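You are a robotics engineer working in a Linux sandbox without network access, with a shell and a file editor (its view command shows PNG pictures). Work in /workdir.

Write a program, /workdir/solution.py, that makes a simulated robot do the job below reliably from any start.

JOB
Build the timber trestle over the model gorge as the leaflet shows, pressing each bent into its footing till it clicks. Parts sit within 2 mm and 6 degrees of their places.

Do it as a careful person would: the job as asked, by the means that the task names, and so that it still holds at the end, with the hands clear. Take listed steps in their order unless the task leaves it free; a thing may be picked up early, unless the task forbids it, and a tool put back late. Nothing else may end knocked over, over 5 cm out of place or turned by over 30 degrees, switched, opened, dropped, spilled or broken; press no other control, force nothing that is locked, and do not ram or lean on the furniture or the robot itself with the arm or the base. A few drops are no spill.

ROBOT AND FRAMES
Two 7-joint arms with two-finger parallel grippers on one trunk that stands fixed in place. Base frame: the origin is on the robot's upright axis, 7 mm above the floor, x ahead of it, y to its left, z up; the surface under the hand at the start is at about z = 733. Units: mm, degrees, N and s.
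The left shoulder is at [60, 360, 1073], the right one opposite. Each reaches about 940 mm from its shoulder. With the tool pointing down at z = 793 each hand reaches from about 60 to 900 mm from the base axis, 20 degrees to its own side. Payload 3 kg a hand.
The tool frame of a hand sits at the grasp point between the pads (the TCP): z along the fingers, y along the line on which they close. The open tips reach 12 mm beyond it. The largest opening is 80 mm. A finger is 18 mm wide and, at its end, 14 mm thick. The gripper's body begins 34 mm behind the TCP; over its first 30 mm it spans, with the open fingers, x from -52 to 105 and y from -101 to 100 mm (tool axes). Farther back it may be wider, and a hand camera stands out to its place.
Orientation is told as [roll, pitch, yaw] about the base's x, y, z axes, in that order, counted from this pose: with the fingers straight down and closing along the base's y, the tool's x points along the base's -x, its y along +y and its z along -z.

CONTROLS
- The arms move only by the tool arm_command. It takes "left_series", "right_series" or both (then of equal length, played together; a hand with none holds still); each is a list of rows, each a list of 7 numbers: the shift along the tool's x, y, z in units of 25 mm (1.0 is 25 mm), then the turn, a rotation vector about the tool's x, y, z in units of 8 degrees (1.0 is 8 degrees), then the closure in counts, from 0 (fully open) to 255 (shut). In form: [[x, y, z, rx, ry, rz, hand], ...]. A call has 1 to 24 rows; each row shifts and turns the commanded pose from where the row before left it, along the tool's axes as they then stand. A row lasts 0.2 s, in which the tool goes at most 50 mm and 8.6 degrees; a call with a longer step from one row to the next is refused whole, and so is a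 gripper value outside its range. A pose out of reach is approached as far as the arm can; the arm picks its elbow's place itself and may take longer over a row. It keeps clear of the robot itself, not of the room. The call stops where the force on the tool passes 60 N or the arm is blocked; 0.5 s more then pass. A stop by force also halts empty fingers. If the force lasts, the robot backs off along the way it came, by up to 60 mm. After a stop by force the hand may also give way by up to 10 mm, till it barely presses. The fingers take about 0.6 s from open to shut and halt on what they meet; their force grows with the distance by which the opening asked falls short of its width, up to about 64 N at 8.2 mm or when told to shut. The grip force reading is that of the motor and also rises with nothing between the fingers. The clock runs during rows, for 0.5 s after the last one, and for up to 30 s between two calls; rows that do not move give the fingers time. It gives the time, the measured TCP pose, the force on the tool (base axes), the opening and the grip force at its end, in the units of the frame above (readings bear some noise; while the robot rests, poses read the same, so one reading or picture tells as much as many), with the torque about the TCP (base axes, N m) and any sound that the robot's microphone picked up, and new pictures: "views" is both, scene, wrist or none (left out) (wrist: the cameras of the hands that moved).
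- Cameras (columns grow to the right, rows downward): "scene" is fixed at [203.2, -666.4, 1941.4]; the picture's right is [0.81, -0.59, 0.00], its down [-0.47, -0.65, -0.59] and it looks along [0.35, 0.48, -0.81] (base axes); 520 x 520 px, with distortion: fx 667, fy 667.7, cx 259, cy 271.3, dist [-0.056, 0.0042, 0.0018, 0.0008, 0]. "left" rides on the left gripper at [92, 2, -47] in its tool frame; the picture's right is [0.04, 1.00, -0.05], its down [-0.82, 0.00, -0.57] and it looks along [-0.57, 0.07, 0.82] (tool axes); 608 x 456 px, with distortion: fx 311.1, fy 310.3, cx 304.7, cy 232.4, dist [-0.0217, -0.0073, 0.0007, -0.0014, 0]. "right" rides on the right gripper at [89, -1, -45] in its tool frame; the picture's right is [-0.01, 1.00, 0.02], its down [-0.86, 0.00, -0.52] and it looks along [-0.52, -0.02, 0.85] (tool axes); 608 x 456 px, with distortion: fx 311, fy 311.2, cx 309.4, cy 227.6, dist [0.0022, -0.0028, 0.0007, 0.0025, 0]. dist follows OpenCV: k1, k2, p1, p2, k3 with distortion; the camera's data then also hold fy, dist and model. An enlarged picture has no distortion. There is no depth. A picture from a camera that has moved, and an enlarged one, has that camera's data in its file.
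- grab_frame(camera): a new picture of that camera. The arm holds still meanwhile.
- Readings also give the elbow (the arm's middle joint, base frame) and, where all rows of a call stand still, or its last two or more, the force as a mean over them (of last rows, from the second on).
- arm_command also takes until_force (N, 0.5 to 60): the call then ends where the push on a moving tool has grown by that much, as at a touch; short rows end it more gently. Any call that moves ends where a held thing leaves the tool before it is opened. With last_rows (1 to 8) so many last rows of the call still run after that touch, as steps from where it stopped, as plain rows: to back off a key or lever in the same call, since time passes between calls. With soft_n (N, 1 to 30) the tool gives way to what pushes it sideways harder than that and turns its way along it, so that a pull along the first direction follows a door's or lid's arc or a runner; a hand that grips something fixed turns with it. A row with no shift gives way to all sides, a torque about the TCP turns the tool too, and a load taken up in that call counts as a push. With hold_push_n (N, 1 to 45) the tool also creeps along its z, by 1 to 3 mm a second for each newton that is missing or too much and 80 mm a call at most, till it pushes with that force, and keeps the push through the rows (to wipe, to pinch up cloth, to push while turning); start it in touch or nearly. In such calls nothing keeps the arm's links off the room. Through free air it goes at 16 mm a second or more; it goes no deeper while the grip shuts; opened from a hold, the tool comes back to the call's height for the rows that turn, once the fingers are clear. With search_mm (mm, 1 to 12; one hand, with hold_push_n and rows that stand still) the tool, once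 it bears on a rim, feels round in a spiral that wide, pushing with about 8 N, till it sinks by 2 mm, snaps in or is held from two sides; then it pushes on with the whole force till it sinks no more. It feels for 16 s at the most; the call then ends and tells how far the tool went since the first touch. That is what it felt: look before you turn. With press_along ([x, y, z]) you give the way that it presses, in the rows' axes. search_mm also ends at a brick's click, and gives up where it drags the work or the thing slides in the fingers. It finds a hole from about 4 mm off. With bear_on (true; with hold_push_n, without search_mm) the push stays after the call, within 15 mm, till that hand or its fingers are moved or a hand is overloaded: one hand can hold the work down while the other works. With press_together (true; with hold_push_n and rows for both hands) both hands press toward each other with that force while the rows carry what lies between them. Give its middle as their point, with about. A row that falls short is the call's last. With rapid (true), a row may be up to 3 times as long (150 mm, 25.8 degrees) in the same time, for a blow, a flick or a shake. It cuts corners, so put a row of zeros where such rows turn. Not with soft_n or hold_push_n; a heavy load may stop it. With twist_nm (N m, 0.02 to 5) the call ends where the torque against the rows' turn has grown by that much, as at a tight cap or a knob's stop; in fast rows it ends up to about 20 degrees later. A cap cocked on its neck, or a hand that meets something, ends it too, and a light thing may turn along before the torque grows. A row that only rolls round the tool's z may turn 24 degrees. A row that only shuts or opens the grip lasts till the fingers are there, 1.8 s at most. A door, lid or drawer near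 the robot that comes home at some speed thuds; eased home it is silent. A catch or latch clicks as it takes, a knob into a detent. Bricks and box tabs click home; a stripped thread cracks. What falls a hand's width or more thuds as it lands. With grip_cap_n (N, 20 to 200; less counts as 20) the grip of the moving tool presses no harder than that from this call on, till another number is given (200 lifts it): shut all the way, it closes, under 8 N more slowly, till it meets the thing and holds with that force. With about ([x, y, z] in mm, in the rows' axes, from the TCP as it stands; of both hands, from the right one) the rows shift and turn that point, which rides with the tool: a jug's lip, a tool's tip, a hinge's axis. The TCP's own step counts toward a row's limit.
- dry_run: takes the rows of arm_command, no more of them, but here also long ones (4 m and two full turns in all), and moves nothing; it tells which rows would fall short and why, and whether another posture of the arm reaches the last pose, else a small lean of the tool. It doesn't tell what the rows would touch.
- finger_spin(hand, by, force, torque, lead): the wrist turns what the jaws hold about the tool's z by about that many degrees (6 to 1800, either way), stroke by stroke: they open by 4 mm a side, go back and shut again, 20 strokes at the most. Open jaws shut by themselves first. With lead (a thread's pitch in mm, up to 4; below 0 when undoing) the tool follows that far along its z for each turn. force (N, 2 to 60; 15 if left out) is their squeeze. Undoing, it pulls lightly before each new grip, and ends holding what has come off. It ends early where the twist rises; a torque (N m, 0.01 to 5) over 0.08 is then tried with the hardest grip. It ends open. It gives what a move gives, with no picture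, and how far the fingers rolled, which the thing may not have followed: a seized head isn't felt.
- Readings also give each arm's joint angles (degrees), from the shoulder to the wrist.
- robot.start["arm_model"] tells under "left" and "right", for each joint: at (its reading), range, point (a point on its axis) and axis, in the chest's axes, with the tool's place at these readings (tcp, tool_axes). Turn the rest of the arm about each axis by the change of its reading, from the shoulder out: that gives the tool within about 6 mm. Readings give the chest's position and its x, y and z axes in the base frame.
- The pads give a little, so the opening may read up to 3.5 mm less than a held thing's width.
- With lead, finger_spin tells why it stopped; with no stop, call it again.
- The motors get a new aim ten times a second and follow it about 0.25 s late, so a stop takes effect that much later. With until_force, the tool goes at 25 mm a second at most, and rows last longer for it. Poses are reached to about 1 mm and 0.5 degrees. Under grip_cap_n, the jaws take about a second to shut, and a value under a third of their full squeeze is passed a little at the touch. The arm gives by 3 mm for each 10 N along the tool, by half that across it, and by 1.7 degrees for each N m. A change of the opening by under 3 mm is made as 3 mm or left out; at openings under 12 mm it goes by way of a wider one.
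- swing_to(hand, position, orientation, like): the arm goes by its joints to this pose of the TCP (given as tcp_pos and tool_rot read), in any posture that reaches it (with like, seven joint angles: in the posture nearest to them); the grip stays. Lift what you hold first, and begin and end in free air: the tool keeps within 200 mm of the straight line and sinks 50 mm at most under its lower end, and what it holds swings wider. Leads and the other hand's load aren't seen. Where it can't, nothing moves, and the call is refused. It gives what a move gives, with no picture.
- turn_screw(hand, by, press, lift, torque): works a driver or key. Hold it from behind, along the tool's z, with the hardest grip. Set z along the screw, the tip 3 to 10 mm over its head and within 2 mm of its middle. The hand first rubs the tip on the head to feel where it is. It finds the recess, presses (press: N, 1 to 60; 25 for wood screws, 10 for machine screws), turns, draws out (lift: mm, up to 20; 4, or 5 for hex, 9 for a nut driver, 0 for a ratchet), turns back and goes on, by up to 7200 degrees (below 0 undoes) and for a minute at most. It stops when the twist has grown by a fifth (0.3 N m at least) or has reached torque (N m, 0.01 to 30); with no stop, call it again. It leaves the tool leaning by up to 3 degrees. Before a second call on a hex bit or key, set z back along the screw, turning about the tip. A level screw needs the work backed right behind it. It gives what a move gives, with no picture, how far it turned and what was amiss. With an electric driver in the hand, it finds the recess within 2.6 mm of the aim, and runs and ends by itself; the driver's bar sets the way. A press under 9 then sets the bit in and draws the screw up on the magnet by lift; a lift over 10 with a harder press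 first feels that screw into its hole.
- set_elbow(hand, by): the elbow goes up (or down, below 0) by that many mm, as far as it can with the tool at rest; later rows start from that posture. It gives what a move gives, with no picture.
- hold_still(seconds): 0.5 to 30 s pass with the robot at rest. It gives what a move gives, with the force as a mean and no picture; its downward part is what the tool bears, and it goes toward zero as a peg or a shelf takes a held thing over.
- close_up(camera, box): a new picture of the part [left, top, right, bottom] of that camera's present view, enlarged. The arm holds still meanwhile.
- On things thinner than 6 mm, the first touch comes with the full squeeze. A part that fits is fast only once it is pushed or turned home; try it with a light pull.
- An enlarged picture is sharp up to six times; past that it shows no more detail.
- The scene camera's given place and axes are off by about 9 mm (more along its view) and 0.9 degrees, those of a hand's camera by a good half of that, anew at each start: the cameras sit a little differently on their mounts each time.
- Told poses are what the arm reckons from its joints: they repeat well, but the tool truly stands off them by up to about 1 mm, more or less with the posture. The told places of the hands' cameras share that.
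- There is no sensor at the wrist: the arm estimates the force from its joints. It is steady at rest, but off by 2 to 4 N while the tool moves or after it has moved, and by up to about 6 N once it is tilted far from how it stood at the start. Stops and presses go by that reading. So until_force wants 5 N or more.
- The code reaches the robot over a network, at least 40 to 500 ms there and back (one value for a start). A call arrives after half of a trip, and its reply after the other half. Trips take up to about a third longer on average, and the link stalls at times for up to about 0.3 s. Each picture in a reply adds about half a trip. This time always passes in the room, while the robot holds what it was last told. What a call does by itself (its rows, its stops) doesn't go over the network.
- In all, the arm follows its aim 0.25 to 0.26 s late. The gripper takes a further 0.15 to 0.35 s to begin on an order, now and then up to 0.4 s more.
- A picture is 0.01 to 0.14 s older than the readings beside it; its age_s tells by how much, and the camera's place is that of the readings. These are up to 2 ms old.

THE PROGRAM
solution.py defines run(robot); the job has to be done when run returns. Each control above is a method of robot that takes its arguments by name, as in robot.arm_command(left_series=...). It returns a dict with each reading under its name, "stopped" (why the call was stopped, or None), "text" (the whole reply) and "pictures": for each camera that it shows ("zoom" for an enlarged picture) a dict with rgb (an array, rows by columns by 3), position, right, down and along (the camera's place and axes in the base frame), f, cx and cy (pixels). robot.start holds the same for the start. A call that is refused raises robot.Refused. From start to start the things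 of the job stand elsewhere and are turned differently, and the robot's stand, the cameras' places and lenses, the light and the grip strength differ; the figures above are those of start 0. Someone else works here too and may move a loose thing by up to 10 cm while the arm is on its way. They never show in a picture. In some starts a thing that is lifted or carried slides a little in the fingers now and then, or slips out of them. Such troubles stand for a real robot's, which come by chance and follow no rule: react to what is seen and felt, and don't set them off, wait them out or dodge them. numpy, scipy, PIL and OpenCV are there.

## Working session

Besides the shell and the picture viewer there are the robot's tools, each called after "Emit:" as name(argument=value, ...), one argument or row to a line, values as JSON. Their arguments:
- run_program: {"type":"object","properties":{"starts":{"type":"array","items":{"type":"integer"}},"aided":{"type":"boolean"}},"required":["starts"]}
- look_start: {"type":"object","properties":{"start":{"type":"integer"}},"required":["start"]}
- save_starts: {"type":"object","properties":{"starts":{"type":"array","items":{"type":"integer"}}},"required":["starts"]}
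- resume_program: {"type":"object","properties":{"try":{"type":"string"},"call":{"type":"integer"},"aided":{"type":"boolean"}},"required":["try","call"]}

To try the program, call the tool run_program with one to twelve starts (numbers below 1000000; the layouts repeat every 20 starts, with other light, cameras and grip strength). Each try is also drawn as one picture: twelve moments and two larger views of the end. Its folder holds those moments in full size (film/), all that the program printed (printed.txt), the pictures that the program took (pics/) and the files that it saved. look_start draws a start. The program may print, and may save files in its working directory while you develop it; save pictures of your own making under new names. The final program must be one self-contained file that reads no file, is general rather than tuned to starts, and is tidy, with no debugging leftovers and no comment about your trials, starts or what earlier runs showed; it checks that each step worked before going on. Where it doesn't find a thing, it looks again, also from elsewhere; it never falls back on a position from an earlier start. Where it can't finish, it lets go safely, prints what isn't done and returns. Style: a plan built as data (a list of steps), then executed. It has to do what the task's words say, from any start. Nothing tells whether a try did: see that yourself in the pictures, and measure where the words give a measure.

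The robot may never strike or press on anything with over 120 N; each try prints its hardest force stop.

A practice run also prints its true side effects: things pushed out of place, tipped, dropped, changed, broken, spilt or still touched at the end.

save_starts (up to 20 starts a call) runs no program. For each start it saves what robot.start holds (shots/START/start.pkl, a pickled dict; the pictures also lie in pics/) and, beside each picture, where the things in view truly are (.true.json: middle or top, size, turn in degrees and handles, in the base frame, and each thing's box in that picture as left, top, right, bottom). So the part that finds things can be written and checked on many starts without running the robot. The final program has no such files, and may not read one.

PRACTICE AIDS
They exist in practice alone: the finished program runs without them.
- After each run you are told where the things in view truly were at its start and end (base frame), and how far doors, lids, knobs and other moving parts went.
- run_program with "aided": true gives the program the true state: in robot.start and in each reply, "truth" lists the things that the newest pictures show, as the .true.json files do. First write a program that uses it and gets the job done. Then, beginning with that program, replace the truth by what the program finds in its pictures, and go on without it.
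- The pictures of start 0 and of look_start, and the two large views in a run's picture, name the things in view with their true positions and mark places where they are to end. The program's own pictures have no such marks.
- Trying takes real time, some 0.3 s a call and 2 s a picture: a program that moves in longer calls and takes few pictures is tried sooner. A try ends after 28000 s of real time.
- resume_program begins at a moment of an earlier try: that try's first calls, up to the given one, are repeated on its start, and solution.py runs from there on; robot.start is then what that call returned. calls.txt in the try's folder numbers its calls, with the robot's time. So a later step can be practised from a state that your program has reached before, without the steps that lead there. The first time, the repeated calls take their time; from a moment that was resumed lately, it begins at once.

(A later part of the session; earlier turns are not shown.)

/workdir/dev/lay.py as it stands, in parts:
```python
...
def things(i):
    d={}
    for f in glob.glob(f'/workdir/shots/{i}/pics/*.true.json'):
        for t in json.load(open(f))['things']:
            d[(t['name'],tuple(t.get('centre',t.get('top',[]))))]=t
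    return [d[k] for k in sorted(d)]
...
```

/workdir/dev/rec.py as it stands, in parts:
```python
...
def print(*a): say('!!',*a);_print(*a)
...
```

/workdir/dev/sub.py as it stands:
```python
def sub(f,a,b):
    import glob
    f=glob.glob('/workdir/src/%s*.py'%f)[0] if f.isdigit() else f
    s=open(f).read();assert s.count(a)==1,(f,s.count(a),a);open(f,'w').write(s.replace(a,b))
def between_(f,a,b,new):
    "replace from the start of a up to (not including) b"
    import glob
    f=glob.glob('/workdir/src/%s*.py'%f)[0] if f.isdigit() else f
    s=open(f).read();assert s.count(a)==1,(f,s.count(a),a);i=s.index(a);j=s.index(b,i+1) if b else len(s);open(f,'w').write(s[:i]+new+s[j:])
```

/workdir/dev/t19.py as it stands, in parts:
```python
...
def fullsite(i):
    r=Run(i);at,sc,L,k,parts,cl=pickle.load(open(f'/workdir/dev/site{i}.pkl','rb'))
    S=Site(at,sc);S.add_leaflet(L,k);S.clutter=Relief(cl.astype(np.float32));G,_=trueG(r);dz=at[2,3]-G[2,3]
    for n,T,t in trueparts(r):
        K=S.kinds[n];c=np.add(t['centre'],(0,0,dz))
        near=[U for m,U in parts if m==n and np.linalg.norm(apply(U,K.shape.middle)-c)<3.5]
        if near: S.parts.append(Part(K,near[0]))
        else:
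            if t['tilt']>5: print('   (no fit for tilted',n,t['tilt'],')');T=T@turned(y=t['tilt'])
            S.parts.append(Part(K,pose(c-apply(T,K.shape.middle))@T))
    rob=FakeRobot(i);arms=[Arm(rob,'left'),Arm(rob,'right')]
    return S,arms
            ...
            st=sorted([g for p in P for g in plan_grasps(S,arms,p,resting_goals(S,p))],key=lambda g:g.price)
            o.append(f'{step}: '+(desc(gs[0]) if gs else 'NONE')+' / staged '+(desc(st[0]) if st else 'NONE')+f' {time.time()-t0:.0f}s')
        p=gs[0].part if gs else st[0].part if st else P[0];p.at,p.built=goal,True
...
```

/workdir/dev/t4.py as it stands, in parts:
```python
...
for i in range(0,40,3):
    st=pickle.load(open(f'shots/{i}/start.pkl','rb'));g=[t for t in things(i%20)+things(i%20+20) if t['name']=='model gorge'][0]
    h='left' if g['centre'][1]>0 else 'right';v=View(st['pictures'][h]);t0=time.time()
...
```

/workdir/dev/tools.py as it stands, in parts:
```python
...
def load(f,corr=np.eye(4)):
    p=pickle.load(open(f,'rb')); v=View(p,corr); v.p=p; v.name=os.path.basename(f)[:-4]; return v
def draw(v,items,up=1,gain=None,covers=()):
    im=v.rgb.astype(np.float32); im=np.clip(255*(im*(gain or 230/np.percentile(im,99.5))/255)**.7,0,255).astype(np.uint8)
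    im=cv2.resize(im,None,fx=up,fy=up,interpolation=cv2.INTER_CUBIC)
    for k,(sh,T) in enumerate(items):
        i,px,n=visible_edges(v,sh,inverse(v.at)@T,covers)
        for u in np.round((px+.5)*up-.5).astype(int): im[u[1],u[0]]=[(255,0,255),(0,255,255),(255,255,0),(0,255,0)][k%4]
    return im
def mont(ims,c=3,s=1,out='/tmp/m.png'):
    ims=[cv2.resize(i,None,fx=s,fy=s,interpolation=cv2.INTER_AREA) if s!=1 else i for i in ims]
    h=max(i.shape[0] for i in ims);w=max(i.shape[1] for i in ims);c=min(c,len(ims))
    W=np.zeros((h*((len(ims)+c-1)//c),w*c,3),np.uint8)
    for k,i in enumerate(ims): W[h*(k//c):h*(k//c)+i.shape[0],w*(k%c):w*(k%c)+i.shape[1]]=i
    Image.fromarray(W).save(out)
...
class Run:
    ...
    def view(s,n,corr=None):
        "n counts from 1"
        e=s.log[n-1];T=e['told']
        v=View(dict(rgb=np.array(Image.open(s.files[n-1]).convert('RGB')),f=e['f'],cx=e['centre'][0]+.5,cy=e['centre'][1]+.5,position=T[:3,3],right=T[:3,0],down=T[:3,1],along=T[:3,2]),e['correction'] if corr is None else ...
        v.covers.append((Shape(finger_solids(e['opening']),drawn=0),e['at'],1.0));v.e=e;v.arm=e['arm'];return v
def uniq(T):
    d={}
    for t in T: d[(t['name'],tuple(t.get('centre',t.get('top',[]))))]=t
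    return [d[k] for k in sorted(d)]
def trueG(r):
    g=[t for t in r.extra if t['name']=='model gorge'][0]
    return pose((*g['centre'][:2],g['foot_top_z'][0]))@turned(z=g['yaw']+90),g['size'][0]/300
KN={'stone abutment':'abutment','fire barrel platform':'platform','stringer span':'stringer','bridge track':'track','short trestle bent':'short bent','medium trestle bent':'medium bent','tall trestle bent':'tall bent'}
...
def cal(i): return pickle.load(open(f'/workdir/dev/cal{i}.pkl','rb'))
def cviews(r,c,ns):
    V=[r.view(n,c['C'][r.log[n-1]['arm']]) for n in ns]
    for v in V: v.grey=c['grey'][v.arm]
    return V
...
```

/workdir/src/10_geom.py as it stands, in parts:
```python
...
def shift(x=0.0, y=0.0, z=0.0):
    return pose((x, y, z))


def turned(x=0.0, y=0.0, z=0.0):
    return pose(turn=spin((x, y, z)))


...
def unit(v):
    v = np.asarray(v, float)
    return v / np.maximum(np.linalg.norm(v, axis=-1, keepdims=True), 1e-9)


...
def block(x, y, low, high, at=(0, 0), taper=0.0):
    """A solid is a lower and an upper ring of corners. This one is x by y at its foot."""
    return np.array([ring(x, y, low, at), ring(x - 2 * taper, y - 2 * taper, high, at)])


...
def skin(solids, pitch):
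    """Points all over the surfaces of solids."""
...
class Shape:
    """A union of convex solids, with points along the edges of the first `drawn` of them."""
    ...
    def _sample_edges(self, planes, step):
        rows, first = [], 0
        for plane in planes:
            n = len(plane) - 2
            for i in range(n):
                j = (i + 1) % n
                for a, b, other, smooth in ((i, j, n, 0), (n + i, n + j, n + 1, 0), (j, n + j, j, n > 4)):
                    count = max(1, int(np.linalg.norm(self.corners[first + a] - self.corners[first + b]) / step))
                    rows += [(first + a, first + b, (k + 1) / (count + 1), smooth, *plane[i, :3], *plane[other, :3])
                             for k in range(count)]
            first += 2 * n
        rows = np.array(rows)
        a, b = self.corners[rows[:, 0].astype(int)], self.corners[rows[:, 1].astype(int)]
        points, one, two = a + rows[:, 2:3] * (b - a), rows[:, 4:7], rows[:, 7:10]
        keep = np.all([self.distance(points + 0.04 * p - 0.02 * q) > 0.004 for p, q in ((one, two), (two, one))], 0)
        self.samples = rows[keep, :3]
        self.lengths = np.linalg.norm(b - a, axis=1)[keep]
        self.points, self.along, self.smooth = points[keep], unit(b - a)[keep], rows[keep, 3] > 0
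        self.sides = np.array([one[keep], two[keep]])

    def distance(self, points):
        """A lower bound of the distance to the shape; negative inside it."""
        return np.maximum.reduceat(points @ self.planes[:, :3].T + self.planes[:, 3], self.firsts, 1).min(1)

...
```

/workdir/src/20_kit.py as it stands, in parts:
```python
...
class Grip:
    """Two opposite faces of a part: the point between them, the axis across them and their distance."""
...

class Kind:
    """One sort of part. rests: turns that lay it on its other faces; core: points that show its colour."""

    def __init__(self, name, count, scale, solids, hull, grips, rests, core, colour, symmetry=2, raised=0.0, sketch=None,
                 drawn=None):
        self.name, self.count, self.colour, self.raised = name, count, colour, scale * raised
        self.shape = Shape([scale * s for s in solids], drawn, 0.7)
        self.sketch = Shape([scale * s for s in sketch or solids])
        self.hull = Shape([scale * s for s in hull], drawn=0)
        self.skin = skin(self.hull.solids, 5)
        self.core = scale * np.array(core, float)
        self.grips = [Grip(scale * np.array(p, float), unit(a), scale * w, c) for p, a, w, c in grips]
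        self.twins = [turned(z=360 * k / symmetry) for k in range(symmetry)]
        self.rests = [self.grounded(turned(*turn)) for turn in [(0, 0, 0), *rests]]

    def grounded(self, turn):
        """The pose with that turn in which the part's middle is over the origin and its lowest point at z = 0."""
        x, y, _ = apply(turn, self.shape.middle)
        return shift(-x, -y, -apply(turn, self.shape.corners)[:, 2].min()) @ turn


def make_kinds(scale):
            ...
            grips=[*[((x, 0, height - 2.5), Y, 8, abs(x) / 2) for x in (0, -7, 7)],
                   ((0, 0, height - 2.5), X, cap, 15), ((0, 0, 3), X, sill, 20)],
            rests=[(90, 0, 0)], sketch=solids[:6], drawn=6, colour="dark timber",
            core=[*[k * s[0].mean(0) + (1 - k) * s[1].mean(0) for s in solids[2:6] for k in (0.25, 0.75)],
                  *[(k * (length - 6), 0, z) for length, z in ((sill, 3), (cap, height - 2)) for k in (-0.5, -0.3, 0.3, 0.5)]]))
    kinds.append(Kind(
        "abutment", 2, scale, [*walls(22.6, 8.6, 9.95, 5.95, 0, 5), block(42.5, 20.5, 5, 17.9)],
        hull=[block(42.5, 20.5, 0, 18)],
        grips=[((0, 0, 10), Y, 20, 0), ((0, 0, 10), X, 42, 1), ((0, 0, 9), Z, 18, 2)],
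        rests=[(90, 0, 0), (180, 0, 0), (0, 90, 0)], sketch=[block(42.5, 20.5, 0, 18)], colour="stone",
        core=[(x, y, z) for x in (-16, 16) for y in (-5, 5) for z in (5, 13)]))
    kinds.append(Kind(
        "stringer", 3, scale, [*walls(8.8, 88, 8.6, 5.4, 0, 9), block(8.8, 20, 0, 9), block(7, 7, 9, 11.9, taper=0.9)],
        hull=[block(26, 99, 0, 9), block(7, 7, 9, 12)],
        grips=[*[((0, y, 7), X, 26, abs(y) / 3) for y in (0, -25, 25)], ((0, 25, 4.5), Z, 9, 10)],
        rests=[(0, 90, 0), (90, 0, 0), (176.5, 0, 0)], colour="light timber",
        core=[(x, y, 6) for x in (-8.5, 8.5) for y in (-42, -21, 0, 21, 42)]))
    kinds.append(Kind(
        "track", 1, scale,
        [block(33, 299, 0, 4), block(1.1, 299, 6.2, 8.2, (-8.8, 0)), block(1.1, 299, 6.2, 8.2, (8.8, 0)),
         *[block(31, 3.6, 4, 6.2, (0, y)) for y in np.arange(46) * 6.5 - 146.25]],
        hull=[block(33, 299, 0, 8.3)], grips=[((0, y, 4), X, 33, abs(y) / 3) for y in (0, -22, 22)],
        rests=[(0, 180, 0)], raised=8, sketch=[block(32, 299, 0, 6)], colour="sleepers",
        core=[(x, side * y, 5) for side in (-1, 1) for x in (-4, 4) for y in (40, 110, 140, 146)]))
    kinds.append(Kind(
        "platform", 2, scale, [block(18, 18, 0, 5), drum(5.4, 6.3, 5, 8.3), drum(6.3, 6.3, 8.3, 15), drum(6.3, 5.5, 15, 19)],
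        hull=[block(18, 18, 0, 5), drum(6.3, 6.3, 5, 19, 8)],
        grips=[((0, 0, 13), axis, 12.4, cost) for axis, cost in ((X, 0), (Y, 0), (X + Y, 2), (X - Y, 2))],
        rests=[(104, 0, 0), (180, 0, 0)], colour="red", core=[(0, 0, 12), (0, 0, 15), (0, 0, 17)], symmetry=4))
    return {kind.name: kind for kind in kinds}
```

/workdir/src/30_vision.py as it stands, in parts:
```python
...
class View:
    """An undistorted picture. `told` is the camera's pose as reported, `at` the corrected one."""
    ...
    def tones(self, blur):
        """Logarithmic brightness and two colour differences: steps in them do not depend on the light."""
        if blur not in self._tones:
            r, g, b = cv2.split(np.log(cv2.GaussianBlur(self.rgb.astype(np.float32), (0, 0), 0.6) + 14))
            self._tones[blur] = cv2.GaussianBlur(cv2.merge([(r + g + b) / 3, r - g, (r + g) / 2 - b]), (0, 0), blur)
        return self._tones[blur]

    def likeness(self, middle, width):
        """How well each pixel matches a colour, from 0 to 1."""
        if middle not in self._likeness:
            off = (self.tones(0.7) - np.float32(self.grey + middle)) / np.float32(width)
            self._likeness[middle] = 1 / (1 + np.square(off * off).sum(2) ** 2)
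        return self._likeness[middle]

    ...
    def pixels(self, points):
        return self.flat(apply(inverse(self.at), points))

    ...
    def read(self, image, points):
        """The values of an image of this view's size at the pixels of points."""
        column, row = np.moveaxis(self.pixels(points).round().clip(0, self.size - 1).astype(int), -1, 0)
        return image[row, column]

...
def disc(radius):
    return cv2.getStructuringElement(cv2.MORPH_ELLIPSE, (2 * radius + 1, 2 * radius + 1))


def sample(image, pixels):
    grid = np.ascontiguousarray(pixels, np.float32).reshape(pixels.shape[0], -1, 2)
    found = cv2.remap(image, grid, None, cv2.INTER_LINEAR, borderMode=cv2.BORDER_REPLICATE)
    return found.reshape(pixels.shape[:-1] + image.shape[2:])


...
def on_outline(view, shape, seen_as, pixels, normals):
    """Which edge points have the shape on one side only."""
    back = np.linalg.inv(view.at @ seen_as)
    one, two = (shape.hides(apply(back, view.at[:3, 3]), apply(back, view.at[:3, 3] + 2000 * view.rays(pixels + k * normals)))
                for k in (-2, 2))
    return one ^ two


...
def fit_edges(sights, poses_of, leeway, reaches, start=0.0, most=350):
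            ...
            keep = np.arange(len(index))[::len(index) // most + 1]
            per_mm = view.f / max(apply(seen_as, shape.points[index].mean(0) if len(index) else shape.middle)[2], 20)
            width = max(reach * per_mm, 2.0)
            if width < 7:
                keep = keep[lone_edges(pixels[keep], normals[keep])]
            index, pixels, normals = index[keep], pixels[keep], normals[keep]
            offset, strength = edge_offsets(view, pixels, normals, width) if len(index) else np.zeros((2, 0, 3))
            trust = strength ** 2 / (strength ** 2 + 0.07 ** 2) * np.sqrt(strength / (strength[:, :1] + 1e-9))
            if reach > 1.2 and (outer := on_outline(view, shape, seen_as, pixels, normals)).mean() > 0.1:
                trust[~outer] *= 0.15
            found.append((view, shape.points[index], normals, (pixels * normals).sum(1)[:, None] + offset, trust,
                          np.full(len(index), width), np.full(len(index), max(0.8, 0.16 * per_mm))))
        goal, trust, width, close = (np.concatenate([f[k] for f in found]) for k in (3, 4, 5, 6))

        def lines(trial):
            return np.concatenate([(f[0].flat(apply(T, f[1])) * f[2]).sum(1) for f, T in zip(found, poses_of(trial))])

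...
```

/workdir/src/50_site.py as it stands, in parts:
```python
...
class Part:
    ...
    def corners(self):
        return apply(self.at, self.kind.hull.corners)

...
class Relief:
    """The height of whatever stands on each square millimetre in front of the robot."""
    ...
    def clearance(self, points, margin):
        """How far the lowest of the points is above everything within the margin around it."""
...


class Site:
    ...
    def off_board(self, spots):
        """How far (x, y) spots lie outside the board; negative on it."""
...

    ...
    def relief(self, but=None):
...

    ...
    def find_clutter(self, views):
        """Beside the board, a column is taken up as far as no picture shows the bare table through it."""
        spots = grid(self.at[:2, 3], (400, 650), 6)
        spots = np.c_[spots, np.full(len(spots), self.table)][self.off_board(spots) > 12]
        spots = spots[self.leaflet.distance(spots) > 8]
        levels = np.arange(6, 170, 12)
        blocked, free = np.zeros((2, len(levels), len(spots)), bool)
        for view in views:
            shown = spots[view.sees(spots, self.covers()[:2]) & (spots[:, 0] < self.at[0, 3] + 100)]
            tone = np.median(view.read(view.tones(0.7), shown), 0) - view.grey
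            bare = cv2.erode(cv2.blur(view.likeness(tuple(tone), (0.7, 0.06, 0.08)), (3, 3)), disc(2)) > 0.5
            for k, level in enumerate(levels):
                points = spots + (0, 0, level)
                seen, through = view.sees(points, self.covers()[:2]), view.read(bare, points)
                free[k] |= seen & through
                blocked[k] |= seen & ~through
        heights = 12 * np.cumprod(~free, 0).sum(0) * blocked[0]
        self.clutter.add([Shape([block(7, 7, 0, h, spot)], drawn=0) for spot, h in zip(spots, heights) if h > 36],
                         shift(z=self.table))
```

```bash
cd /workdir
cat > /tmp/c.py <<'E'
__name__='x';exec(open('/workdir/dev/t19.py').read())
I=[]
for i in (40,44,48,54,56,57,58,50):
    S,arms=fullsite(i);h=S.relief().heights-S.table;c=S.clutter.heights-S.table
    im=np.dstack([np.clip(c*1.5,0,255)+ (c>0)*0,np.clip(h*2+40*(h>1),0,255),np.clip(h*2+40*(h>1),0,255)]).astype(np.uint8)
    im[::100]=80;im[:,50::100]=80
    im=np.ascontiguousarray(im[::-1,::-1]);cv2.putText(im,str(i),(10,60),0,2,(255,255,0),3);I.append(im)
mont(I,3,.36)
r=Run(56);mont([draw(r.view(n),[]) for n in (1,7,8,9,15,16,17,18)],4,.7,'/tmp/n.png')
print({t['name'] for i in range(40) for t in things(i)})
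for i in range(40,60):
    r=Run(i);print(i,[(t['name'][:12],t.get('centre',t.get('top')),t.get('size')) for t in uniq(r.extra+r.truth) if t['name'] not in KN and not any(w in t['name'] for w in ('gorge','board','leaf'))])
E
python3 /tmp/c.py
```

```text
   (no fit for tilted abutment 24 )
{'stone abutment', 'fire barrel platform', 'instant glue bottle', 'model gorge', 'rail cleaner bottle', 'bridge track', 'short trestle bent', 'tall trestle bent', 'stringer span', 'trestle board', 'contact cleaner can', 'trestle leaflet', 'medium trestle bent'}
40 [('instant glue', [903.0, -446.0, 791.0], [31.0, 31.0, 117.0])]
41 [('instant glue', [811.0, -454.0, 794.0], [31.0, 31.0, 117.0]), ('rail cleaner', [926.0, 252.0, 811.0], [42.0, 42.0, 151.0])]
42 [('contact clea', [889.0, -427.0, 808.0], [32.0, 32.0, 130.0])]
43 []
44 [('contact clea', [711.0, 393.0, 806.0], [32.0, 32.0, 130.0]), ('rail cleaner', [867.0, 371.0, 816.0], [42.0, 42.0, 151.0])]
45 [('contact clea', [909.0, -305.0, 799.0], [32.0, 32.0, 130.0]), ('instant glue', [551.0, 485.0, 792.0], [31.0, 31.0, 117.0])]
46 [('instant glue', [932.0, -342.0, 795.0], [31.0, 31.0, 117.0])]
47 [('rail cleaner', [732.0, 452.0, 818.0], [42.0, 42.0, 151.0])]
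48 [('instant glue', [830.0, -443.0, 793.0], [31.0, 31.0, 117.0])]
49 [('contact clea', [870.0, 351.0, 802.0], [32.0, 32.0, 130.0])]
50 []
51 [('contact clea', [686.0, -492.0, 809.0], [32.0, 32.0, 130.0])]
52 [('instant glue', [734.0, 533.0, 793.0], [31.0, 31.0, 117.0])]
53 []
54 []
55 []
56 [('contact clea', [743.0, 373.0, 810.0], [32.0, 32.0, 130.0]), ('rail cleaner', [995.0, 274.0, 820.0], [42.0, 42.0, 151.0])]
57 [('rail cleaner', [540.0, -490.0, 822.0], [42.0, 42.0, 151.0])]
58 [('rail cleaner', [766.0, -485.0, 811.0], [42.0, 42.0, 151.0])]
59 [('instant glue', [816.0, -468.0, 797.0], [31.0, 31.0, 117.0]), ('rail cleaner', [661.0, 430.0, 814.0], [42.0, 42.0, 151.0])]
```

View /tmp/m.png

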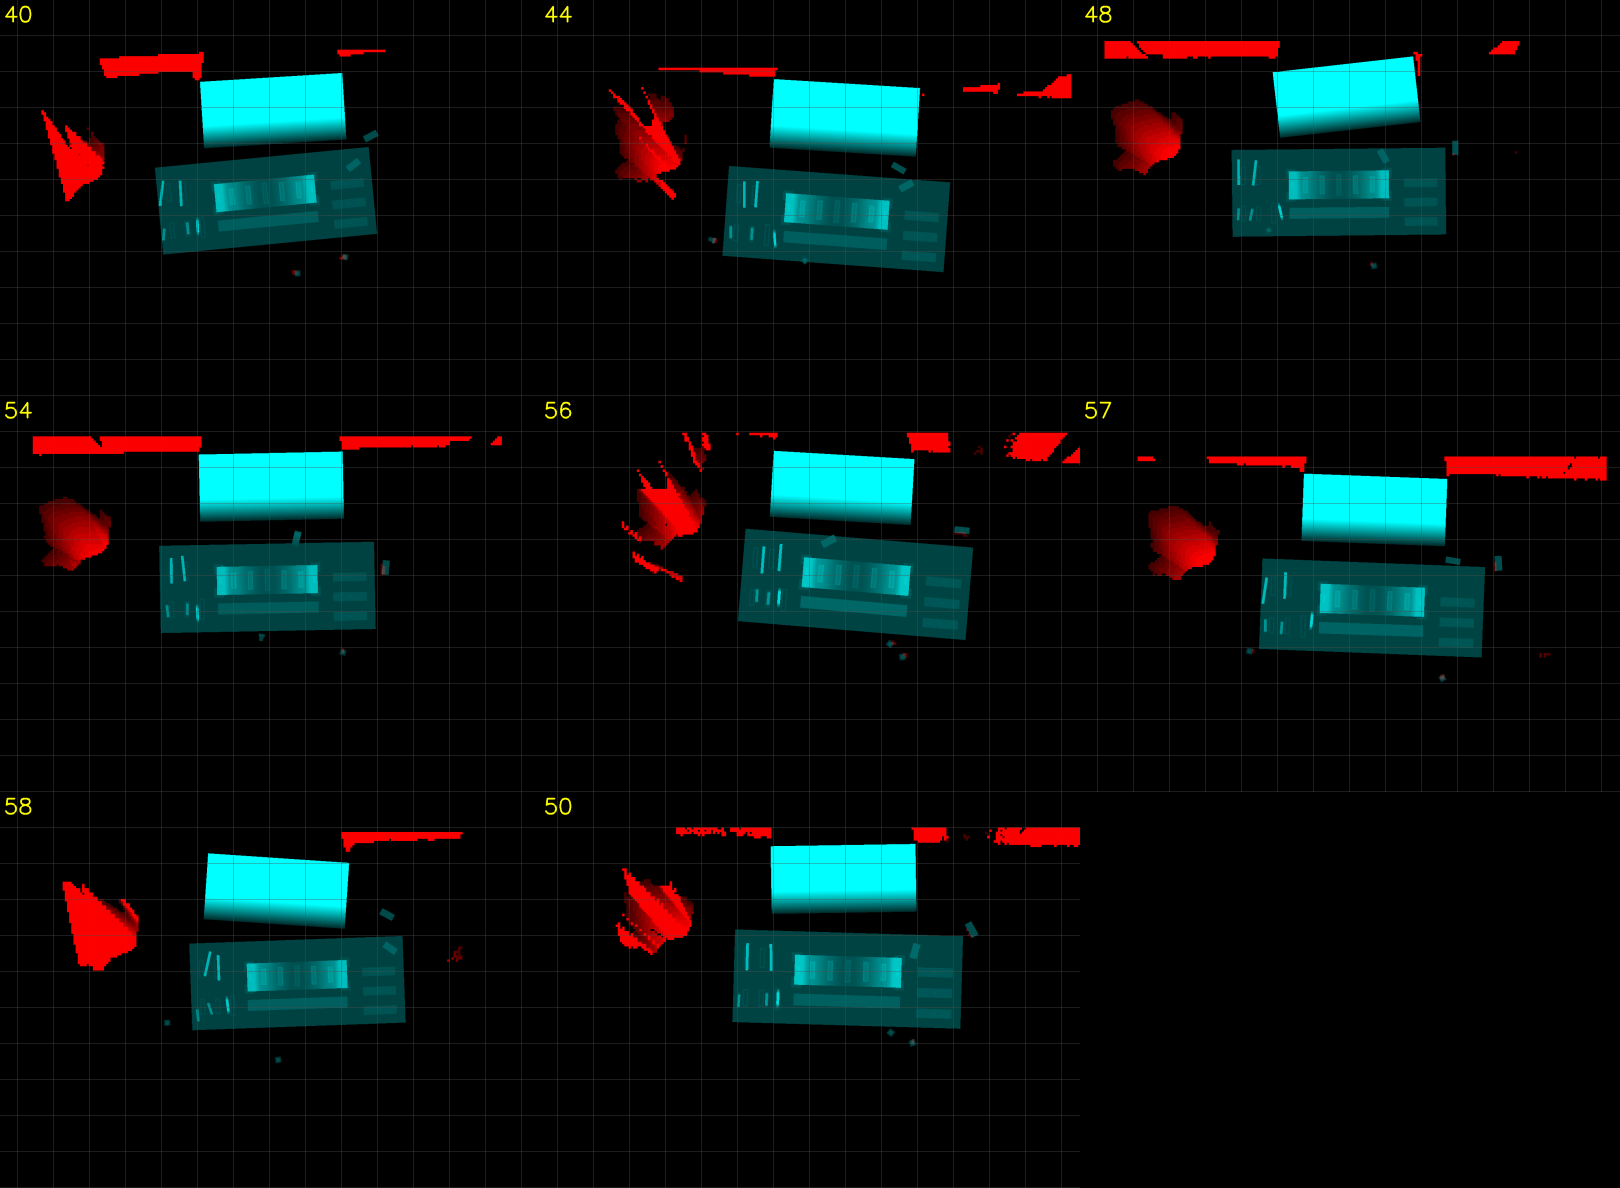

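View /tmp/n.png

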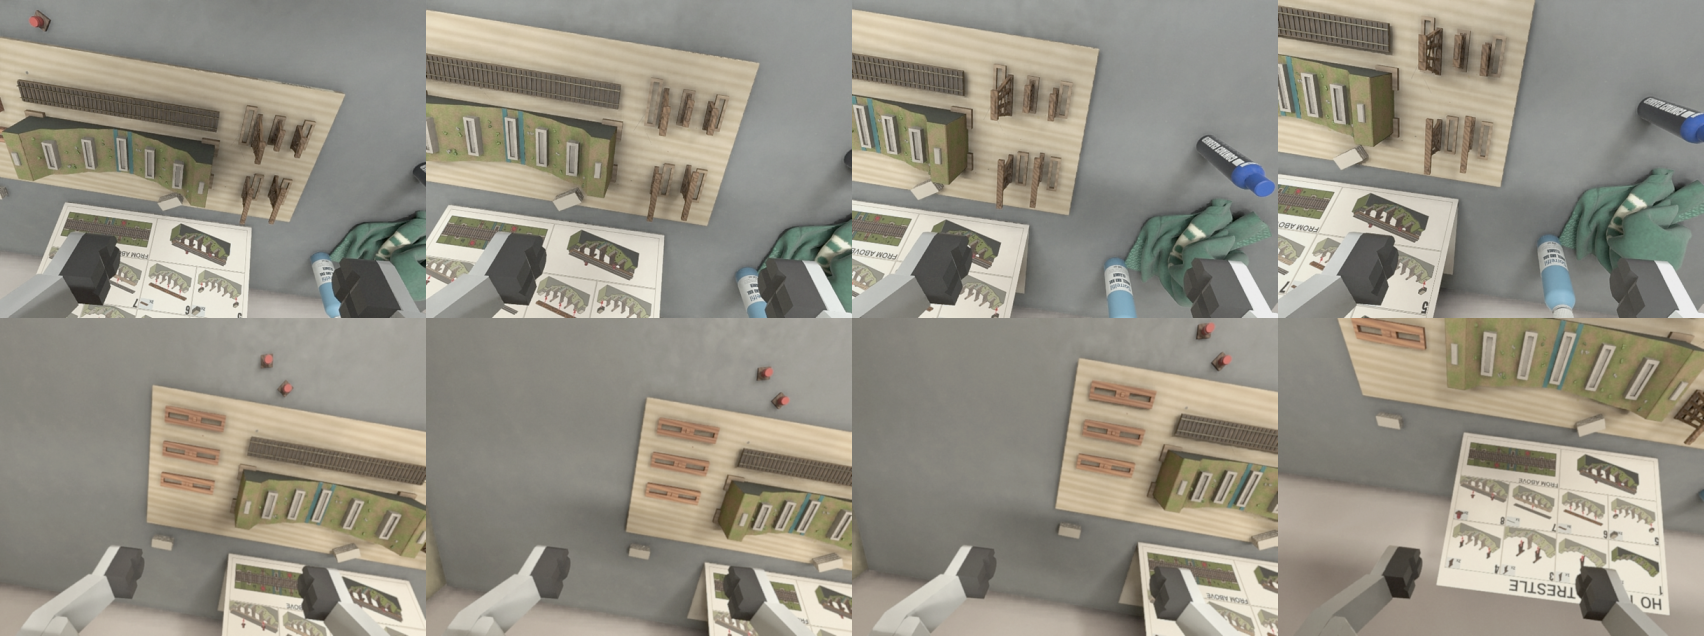

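```bash
cd /workdir && cat > /tmp/c.py <<'E'
exec(open('/workdir/dev/tools.py').read())
I=[]
for i in (40,48,57,58):
    r=Run(i);I+=[r.view(n).rgb for n in (15,16,17)]
mont(I,3,.7)
E
python3 /tmp/c.py
```

```text
(no output)
```

View /tmp/m.png

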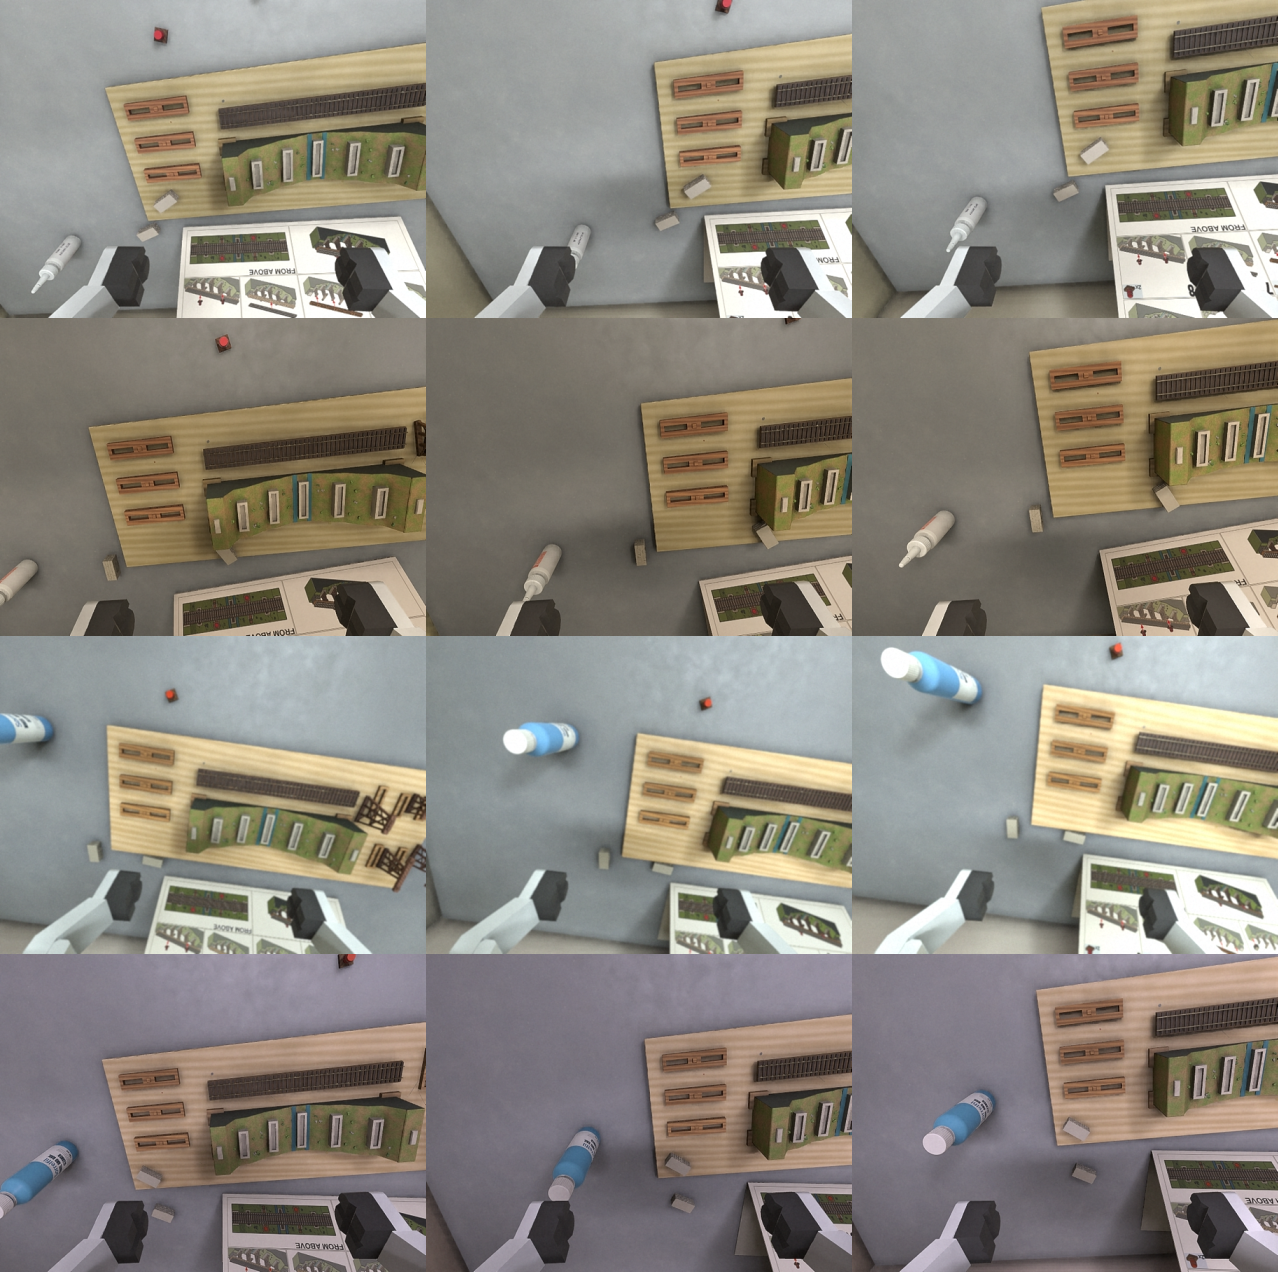

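```bash
cd /workdir && cat > /tmp/e.py <<'E'
exec(open('dev/sub.py').read())
sub('50','''            bare = cv2.erode(cv2.blur(view.likeness(tuple(tone), (0.7, 0.06, 0.08)), (3, 3)), disc(2)) > 0.5
''','''            plain = np.linalg.norm(view.tones(1.2) - view.tones(3.5), axis=2) < 0.035
            plain &= cv2.blur(view.likeness(tuple(tone), (0.9, 0.07, 0.1)), (3, 3)) > 0.5
            bare = cv2.morphologyEx(cv2.medianBlur(np.uint8(plain), 3), cv2.MORPH_OPEN, disc(round(view.f / 18))) > 0
''')
E
python3 /tmp/e.py; cat > /tmp/c.py <<'E'
__name__='x';exec(open('/workdir/dev/t19.py').read())
I=[]
for i in range(40,60):
    S,arms=fullsite(i);r=Run(i);c=cal(i);V=cviews(r,c,(7,8,9,15,16,17));S.clutter=Relief(S.table-50);t0=time.time();S.find_clutter(V)
    d=list(pickle.load(open(f'dev/site{i}.pkl','rb')));d[5]=S.clutter.heights.astype(np.float16);pickle.dump(d,open(f'dev/site{i}.pkl','wb'))
    print(i,f'{time.time()-t0:.0f}s',[(t['name'][:5],t['size'][2],round(-S.clutter.clearance(np.array([[*t['centre'][:2],S.table]]),4))) for t in uniq(r.extra+r.truth) if t['name'] not in KN and not any(w in t['name'] for w in ('gorge','board','leaf'))],end='; ')
    h=S.relief().heights-S.table;c=S.clutter.heights-S.table
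    im=np.dstack([np.clip(c*1.5,0,255)+ (c>0)*0,np.clip(h*2+40*(h>1),0,255),np.clip(h*2+40*(h>1),0,255)]).astype(np.uint8)
    im[::100]=80;im[:,50::100]=80
    im=np.ascontiguousarray(im[::-1,::-1]);cv2.putText(im,str(i),(10,60),0,2,(255,255,0),3);I.append(im)
mont(I,5,.21)
E
python3 /tmp/c.py
```

```text
40 1s [('insta', 117.0, 132)]; 41 1s [('insta', 117.0, 132), ('rail ', 151.0, 168)]; 42 1s [('conta', 130.0, 168)]; 43 1s []; 44 1s [('conta', 130.0, 168), ('rail ', 151.0, 168)]; 45 1s [('conta', 130.0, 168), ('insta', 117.0, 132)]; 46 1s [('insta', 117.0, 168)]; 47 1s [('rail ', 151.0, 168)]; 48 1s [('insta', 117.0, 132)]; 49 1s [('conta', 130.0, 168)]; 50 1s []; 51 1s [('conta', 130.0, 144)]; 52 1s [('insta', 117.0, 168)]; 53 1s [];    (no fit for tilted abutment 24 )
54 1s []; 55 1s []; 56 1s [('conta', 130.0, 168), ('rail ', 151.0, 168)]; 57 1s [('rail ', 151.0, 168)]; 58 1s [('rail ', 151.0, 168)]; 59 1s [('insta', 117.0, 168), ('rail ', 151.0, 168)]; 
```

View /tmp/m.png

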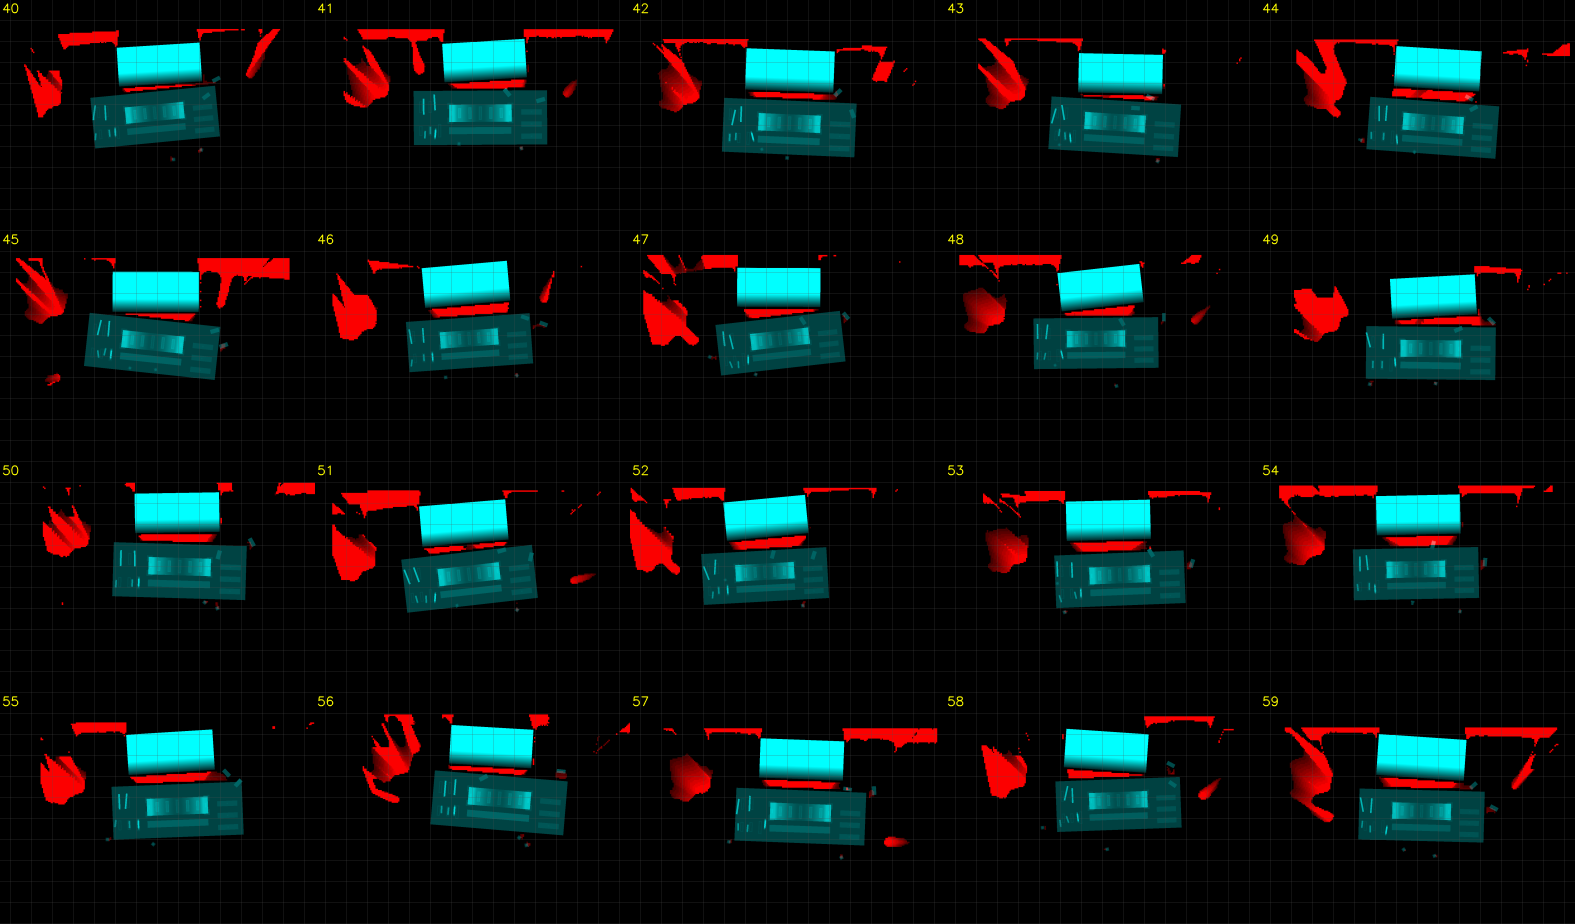

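```bash
cd /workdir && cat > /tmp/e.py <<'E'
exec(open('dev/sub.py').read())
sub('50','''        spots = np.c_[spots, np.full(len(spots), self.table)][self.off_board(spots) > 12]
        spots = spots[self.leaflet.distance(spots) > 8]
''','''        spots = np.c_[spots, np.full(len(spots), self.table)]
        board, leaflet = self.off_board(spots[:, :2]), self.leaflet.distance(spots)
        parts = [np.linalg.norm(spots - part.middle, axis=1) for part in self.parts]
        spots = spots[(np.minimum(board, leaflet) > 12) & (board + leaflet > 90) & np.all(np.greater(parts, 36), 0)]
''')
# kit
sub('20','''        [block(33, 299, 0, 4), block(1.1, 299, 6.2, 8.2, (-8.8, 0)), block(1.1, 299, 6.2, 8.2, (8.8, 0)),
         *[block(31, 3.6, 4, 6.2, (0, y)) for y in np.arange(46) * 6.5 - 146.25]],
        hull=[block(33, 299, 0, 8.3)], grips=[((0, y, 4), X, 33, abs(y) / 3) for y in (0, -22, 22)],
        rests=[(0, 180, 0)], raised=8, sketch=[block(32, 299, 0, 6)], colour="sleepers",
''','''        [block(33, 299, 0, 4), *[block(1.1, 299, 6.2, 8.2, (x, 0)) for x in (-8.8, 8.8)],
         *[block(31, 3.6, 4, 6.2, (0, y)) for y in (-146.25, 146.25)], block(31, 283.1, 4, 6.2)],
        hull=[block(33, 299, 0, 8.3)],
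        grips=[((0, y, 4), X, 33, abs(y) / 3) for y in (0, -22, 22, -70, 70, -115, 115, -140, 140)],
        rests=[(0, 180, 0)], raised=8, period=6.5, drawn=5, sketch=[block(32, 299, 0, 6)], colour="sleepers",
''')
sub('20','''        grips=[((0, 0, 13), axis, 12.4, cost) for axis, cost in ((X, 0), (Y, 0), (X + Y, 2), (X - Y, 2))],
''','''        grips=[*[((0, 0, 13), axis, 12.4, cost) for axis, cost in ((X, 0), (Y, 0), (X + Y, 2), (X - Y, 2))],
               *[(k * other + 2.5 * Z, axis, 18, 8) for axis, other in ((X, Y), (Y, X)) for k in (-5, 0, 5)]],
''')
sub('20','''        grips=[((0, 0, 10), Y, 20, 0), ((0, 0, 10), X, 42, 1), ((0, 0, 9), Z, 18, 2)],
''','''        grips=[*[((x, 0, z), Y, 20, abs(x) / 3 + (z - 10) / 2) for x in (0, -14, 14) for z in (10, 15)],
               *[((0, 0, z), X, 42, z / 2 - 4) for z in (10, 15)], *[((x, 0, 9), Z, 18, 2 + abs(x) / 3) for x in (0, -14, 14)]],
''')
between_('20','class Kind:','    def grounded','''class Kind:
    """One sort of part.

    rests: turns that lay it on its other faces; core: points that show its colour; raised: the height of the stand
    that it comes on; period: the pitch at which its looks repeat along its length.
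    """

    def __init__(self, name, count, scale, solids, hull, grips, rests, core, colour,
                 symmetry=2, raised=0.0, period=0.0, sketch=None, drawn=None):
        self.name, self.count, self.colour, self.raised = name, count, colour, scale * raised
        self.shape = Shape([scale * s for s in solids], drawn, 0.7)
        self.sketch = Shape([scale * s for s in sketch or solids])
        self.hull = Shape([scale * s for s in hull], drawn=0)
        self.skin = skin(self.hull.solids, 5)
        self.core = scale * np.array(core, float)
        self.grips = [Grip(scale * np.array(p, float), unit(a), scale * w, c) for p, a, w, c in grips]
        self.twins = [turned(z=360 * k / symmetry) for k in range(symmetry)]
        self.mimics = [shift(y=scale * period * k) for k in ((0, -1, 1, -2, 2) if period else (0,))]
        self.rests = [self.grounded(turned(*turn)) for turn in [(0, 0, 0), *rests]]

''')
sub('10','''count = max(1, int(np.linalg.norm(self.corners[first + a] - self.corners[first + b]) / step))''',
 '''count = int(np.clip(np.linalg.norm(self.corners[first + a] - self.corners[first + b]) / step, 1, 90))''')
sub('30','''            if reach > 1.2 and (outer := on_outline(view, shape, seen_as, pixels, normals)).mean() > 0.1:''',
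'''            if reach > 1.2 and (outer := on_outline(view, shape, seen_as, pixels, normals)).sum() > 0.1 * len(index):''')
E
python3 /tmp/e.py; python3 /tmp/c.py | tr -d '\n' | cut -c1-900; grep -n "lengths" src/*.py
```

```text
40 1s [('insta', 117.0, 132)]; 41 1s [('insta', 117.0, 132), ('rail ', 151.0, 168)]; 42 1s [('conta', 130.0, 168)]; 43 1s []; 44 1s [('conta', 130.0, 168), ('rail ', 151.0, 168)]; 45 1s [('conta', 130.0, 168), ('insta', 117.0, 132)]; 46 1s [('insta', 117.0, 168)]; 47 1s [('rail ', 151.0, 168)]; 48 1s [('insta', 117.0, 132)]; 49 1s [('conta', 130.0, 168)]; 50 1s []; 51 1s [('conta', 130.0, 144)]; 52 1s [('insta', 117.0, 168)]; 53 1s [];    (no fit for tilted abutment 24 )54 1s []; 55 1s []; 56 1s [('conta', 130.0, 168), ('rail ', 151.0, 168)]; 57 1s [('rail ', 151.0, 168)]; 58 1s [('rail ', 151.0, 168)]; 59 1s [('insta', 117.0, 168), ('rail ', 151.0, 168)]; 
src/10_geom.py:142:        self.lengths = np.linalg.norm(b - a, axis=1)[keep]
src/30_vision.py:257:        shares = np.cumsum(shape.lengths ** -0.5)
```

```bash
cd /workdir && cat > /tmp/c.py <<'E'
exec(open('/workdir/dev/tools.py').read())
I=[]
for i in (0,2,3,4,10,16):
    st=pickle.load(open(f'shots/{i}/start.pkl','rb'));v=View(st['pictures']['scene']);r=Run(40+i);G,s=trueG(r)
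    P=np.stack([*np.meshgrid(np.arange(1100,100,-2.5),np.arange(700,-700,-2.5),indexing='ij'),np.full((400,560),G[2,3]-14)],-1)
    im=np.ascontiguousarray(sample(v.rgb,v.pixels(P)));im[::40]=(255,255,0);cv2.putText(im,f'{i} G{G[0,3]:.0f}',(5,25),0,.7,(255,0,0),2);I.append(im)
mont(I,3,.8)
E
python3 /tmp/c.py
```

```text
(no output)
```

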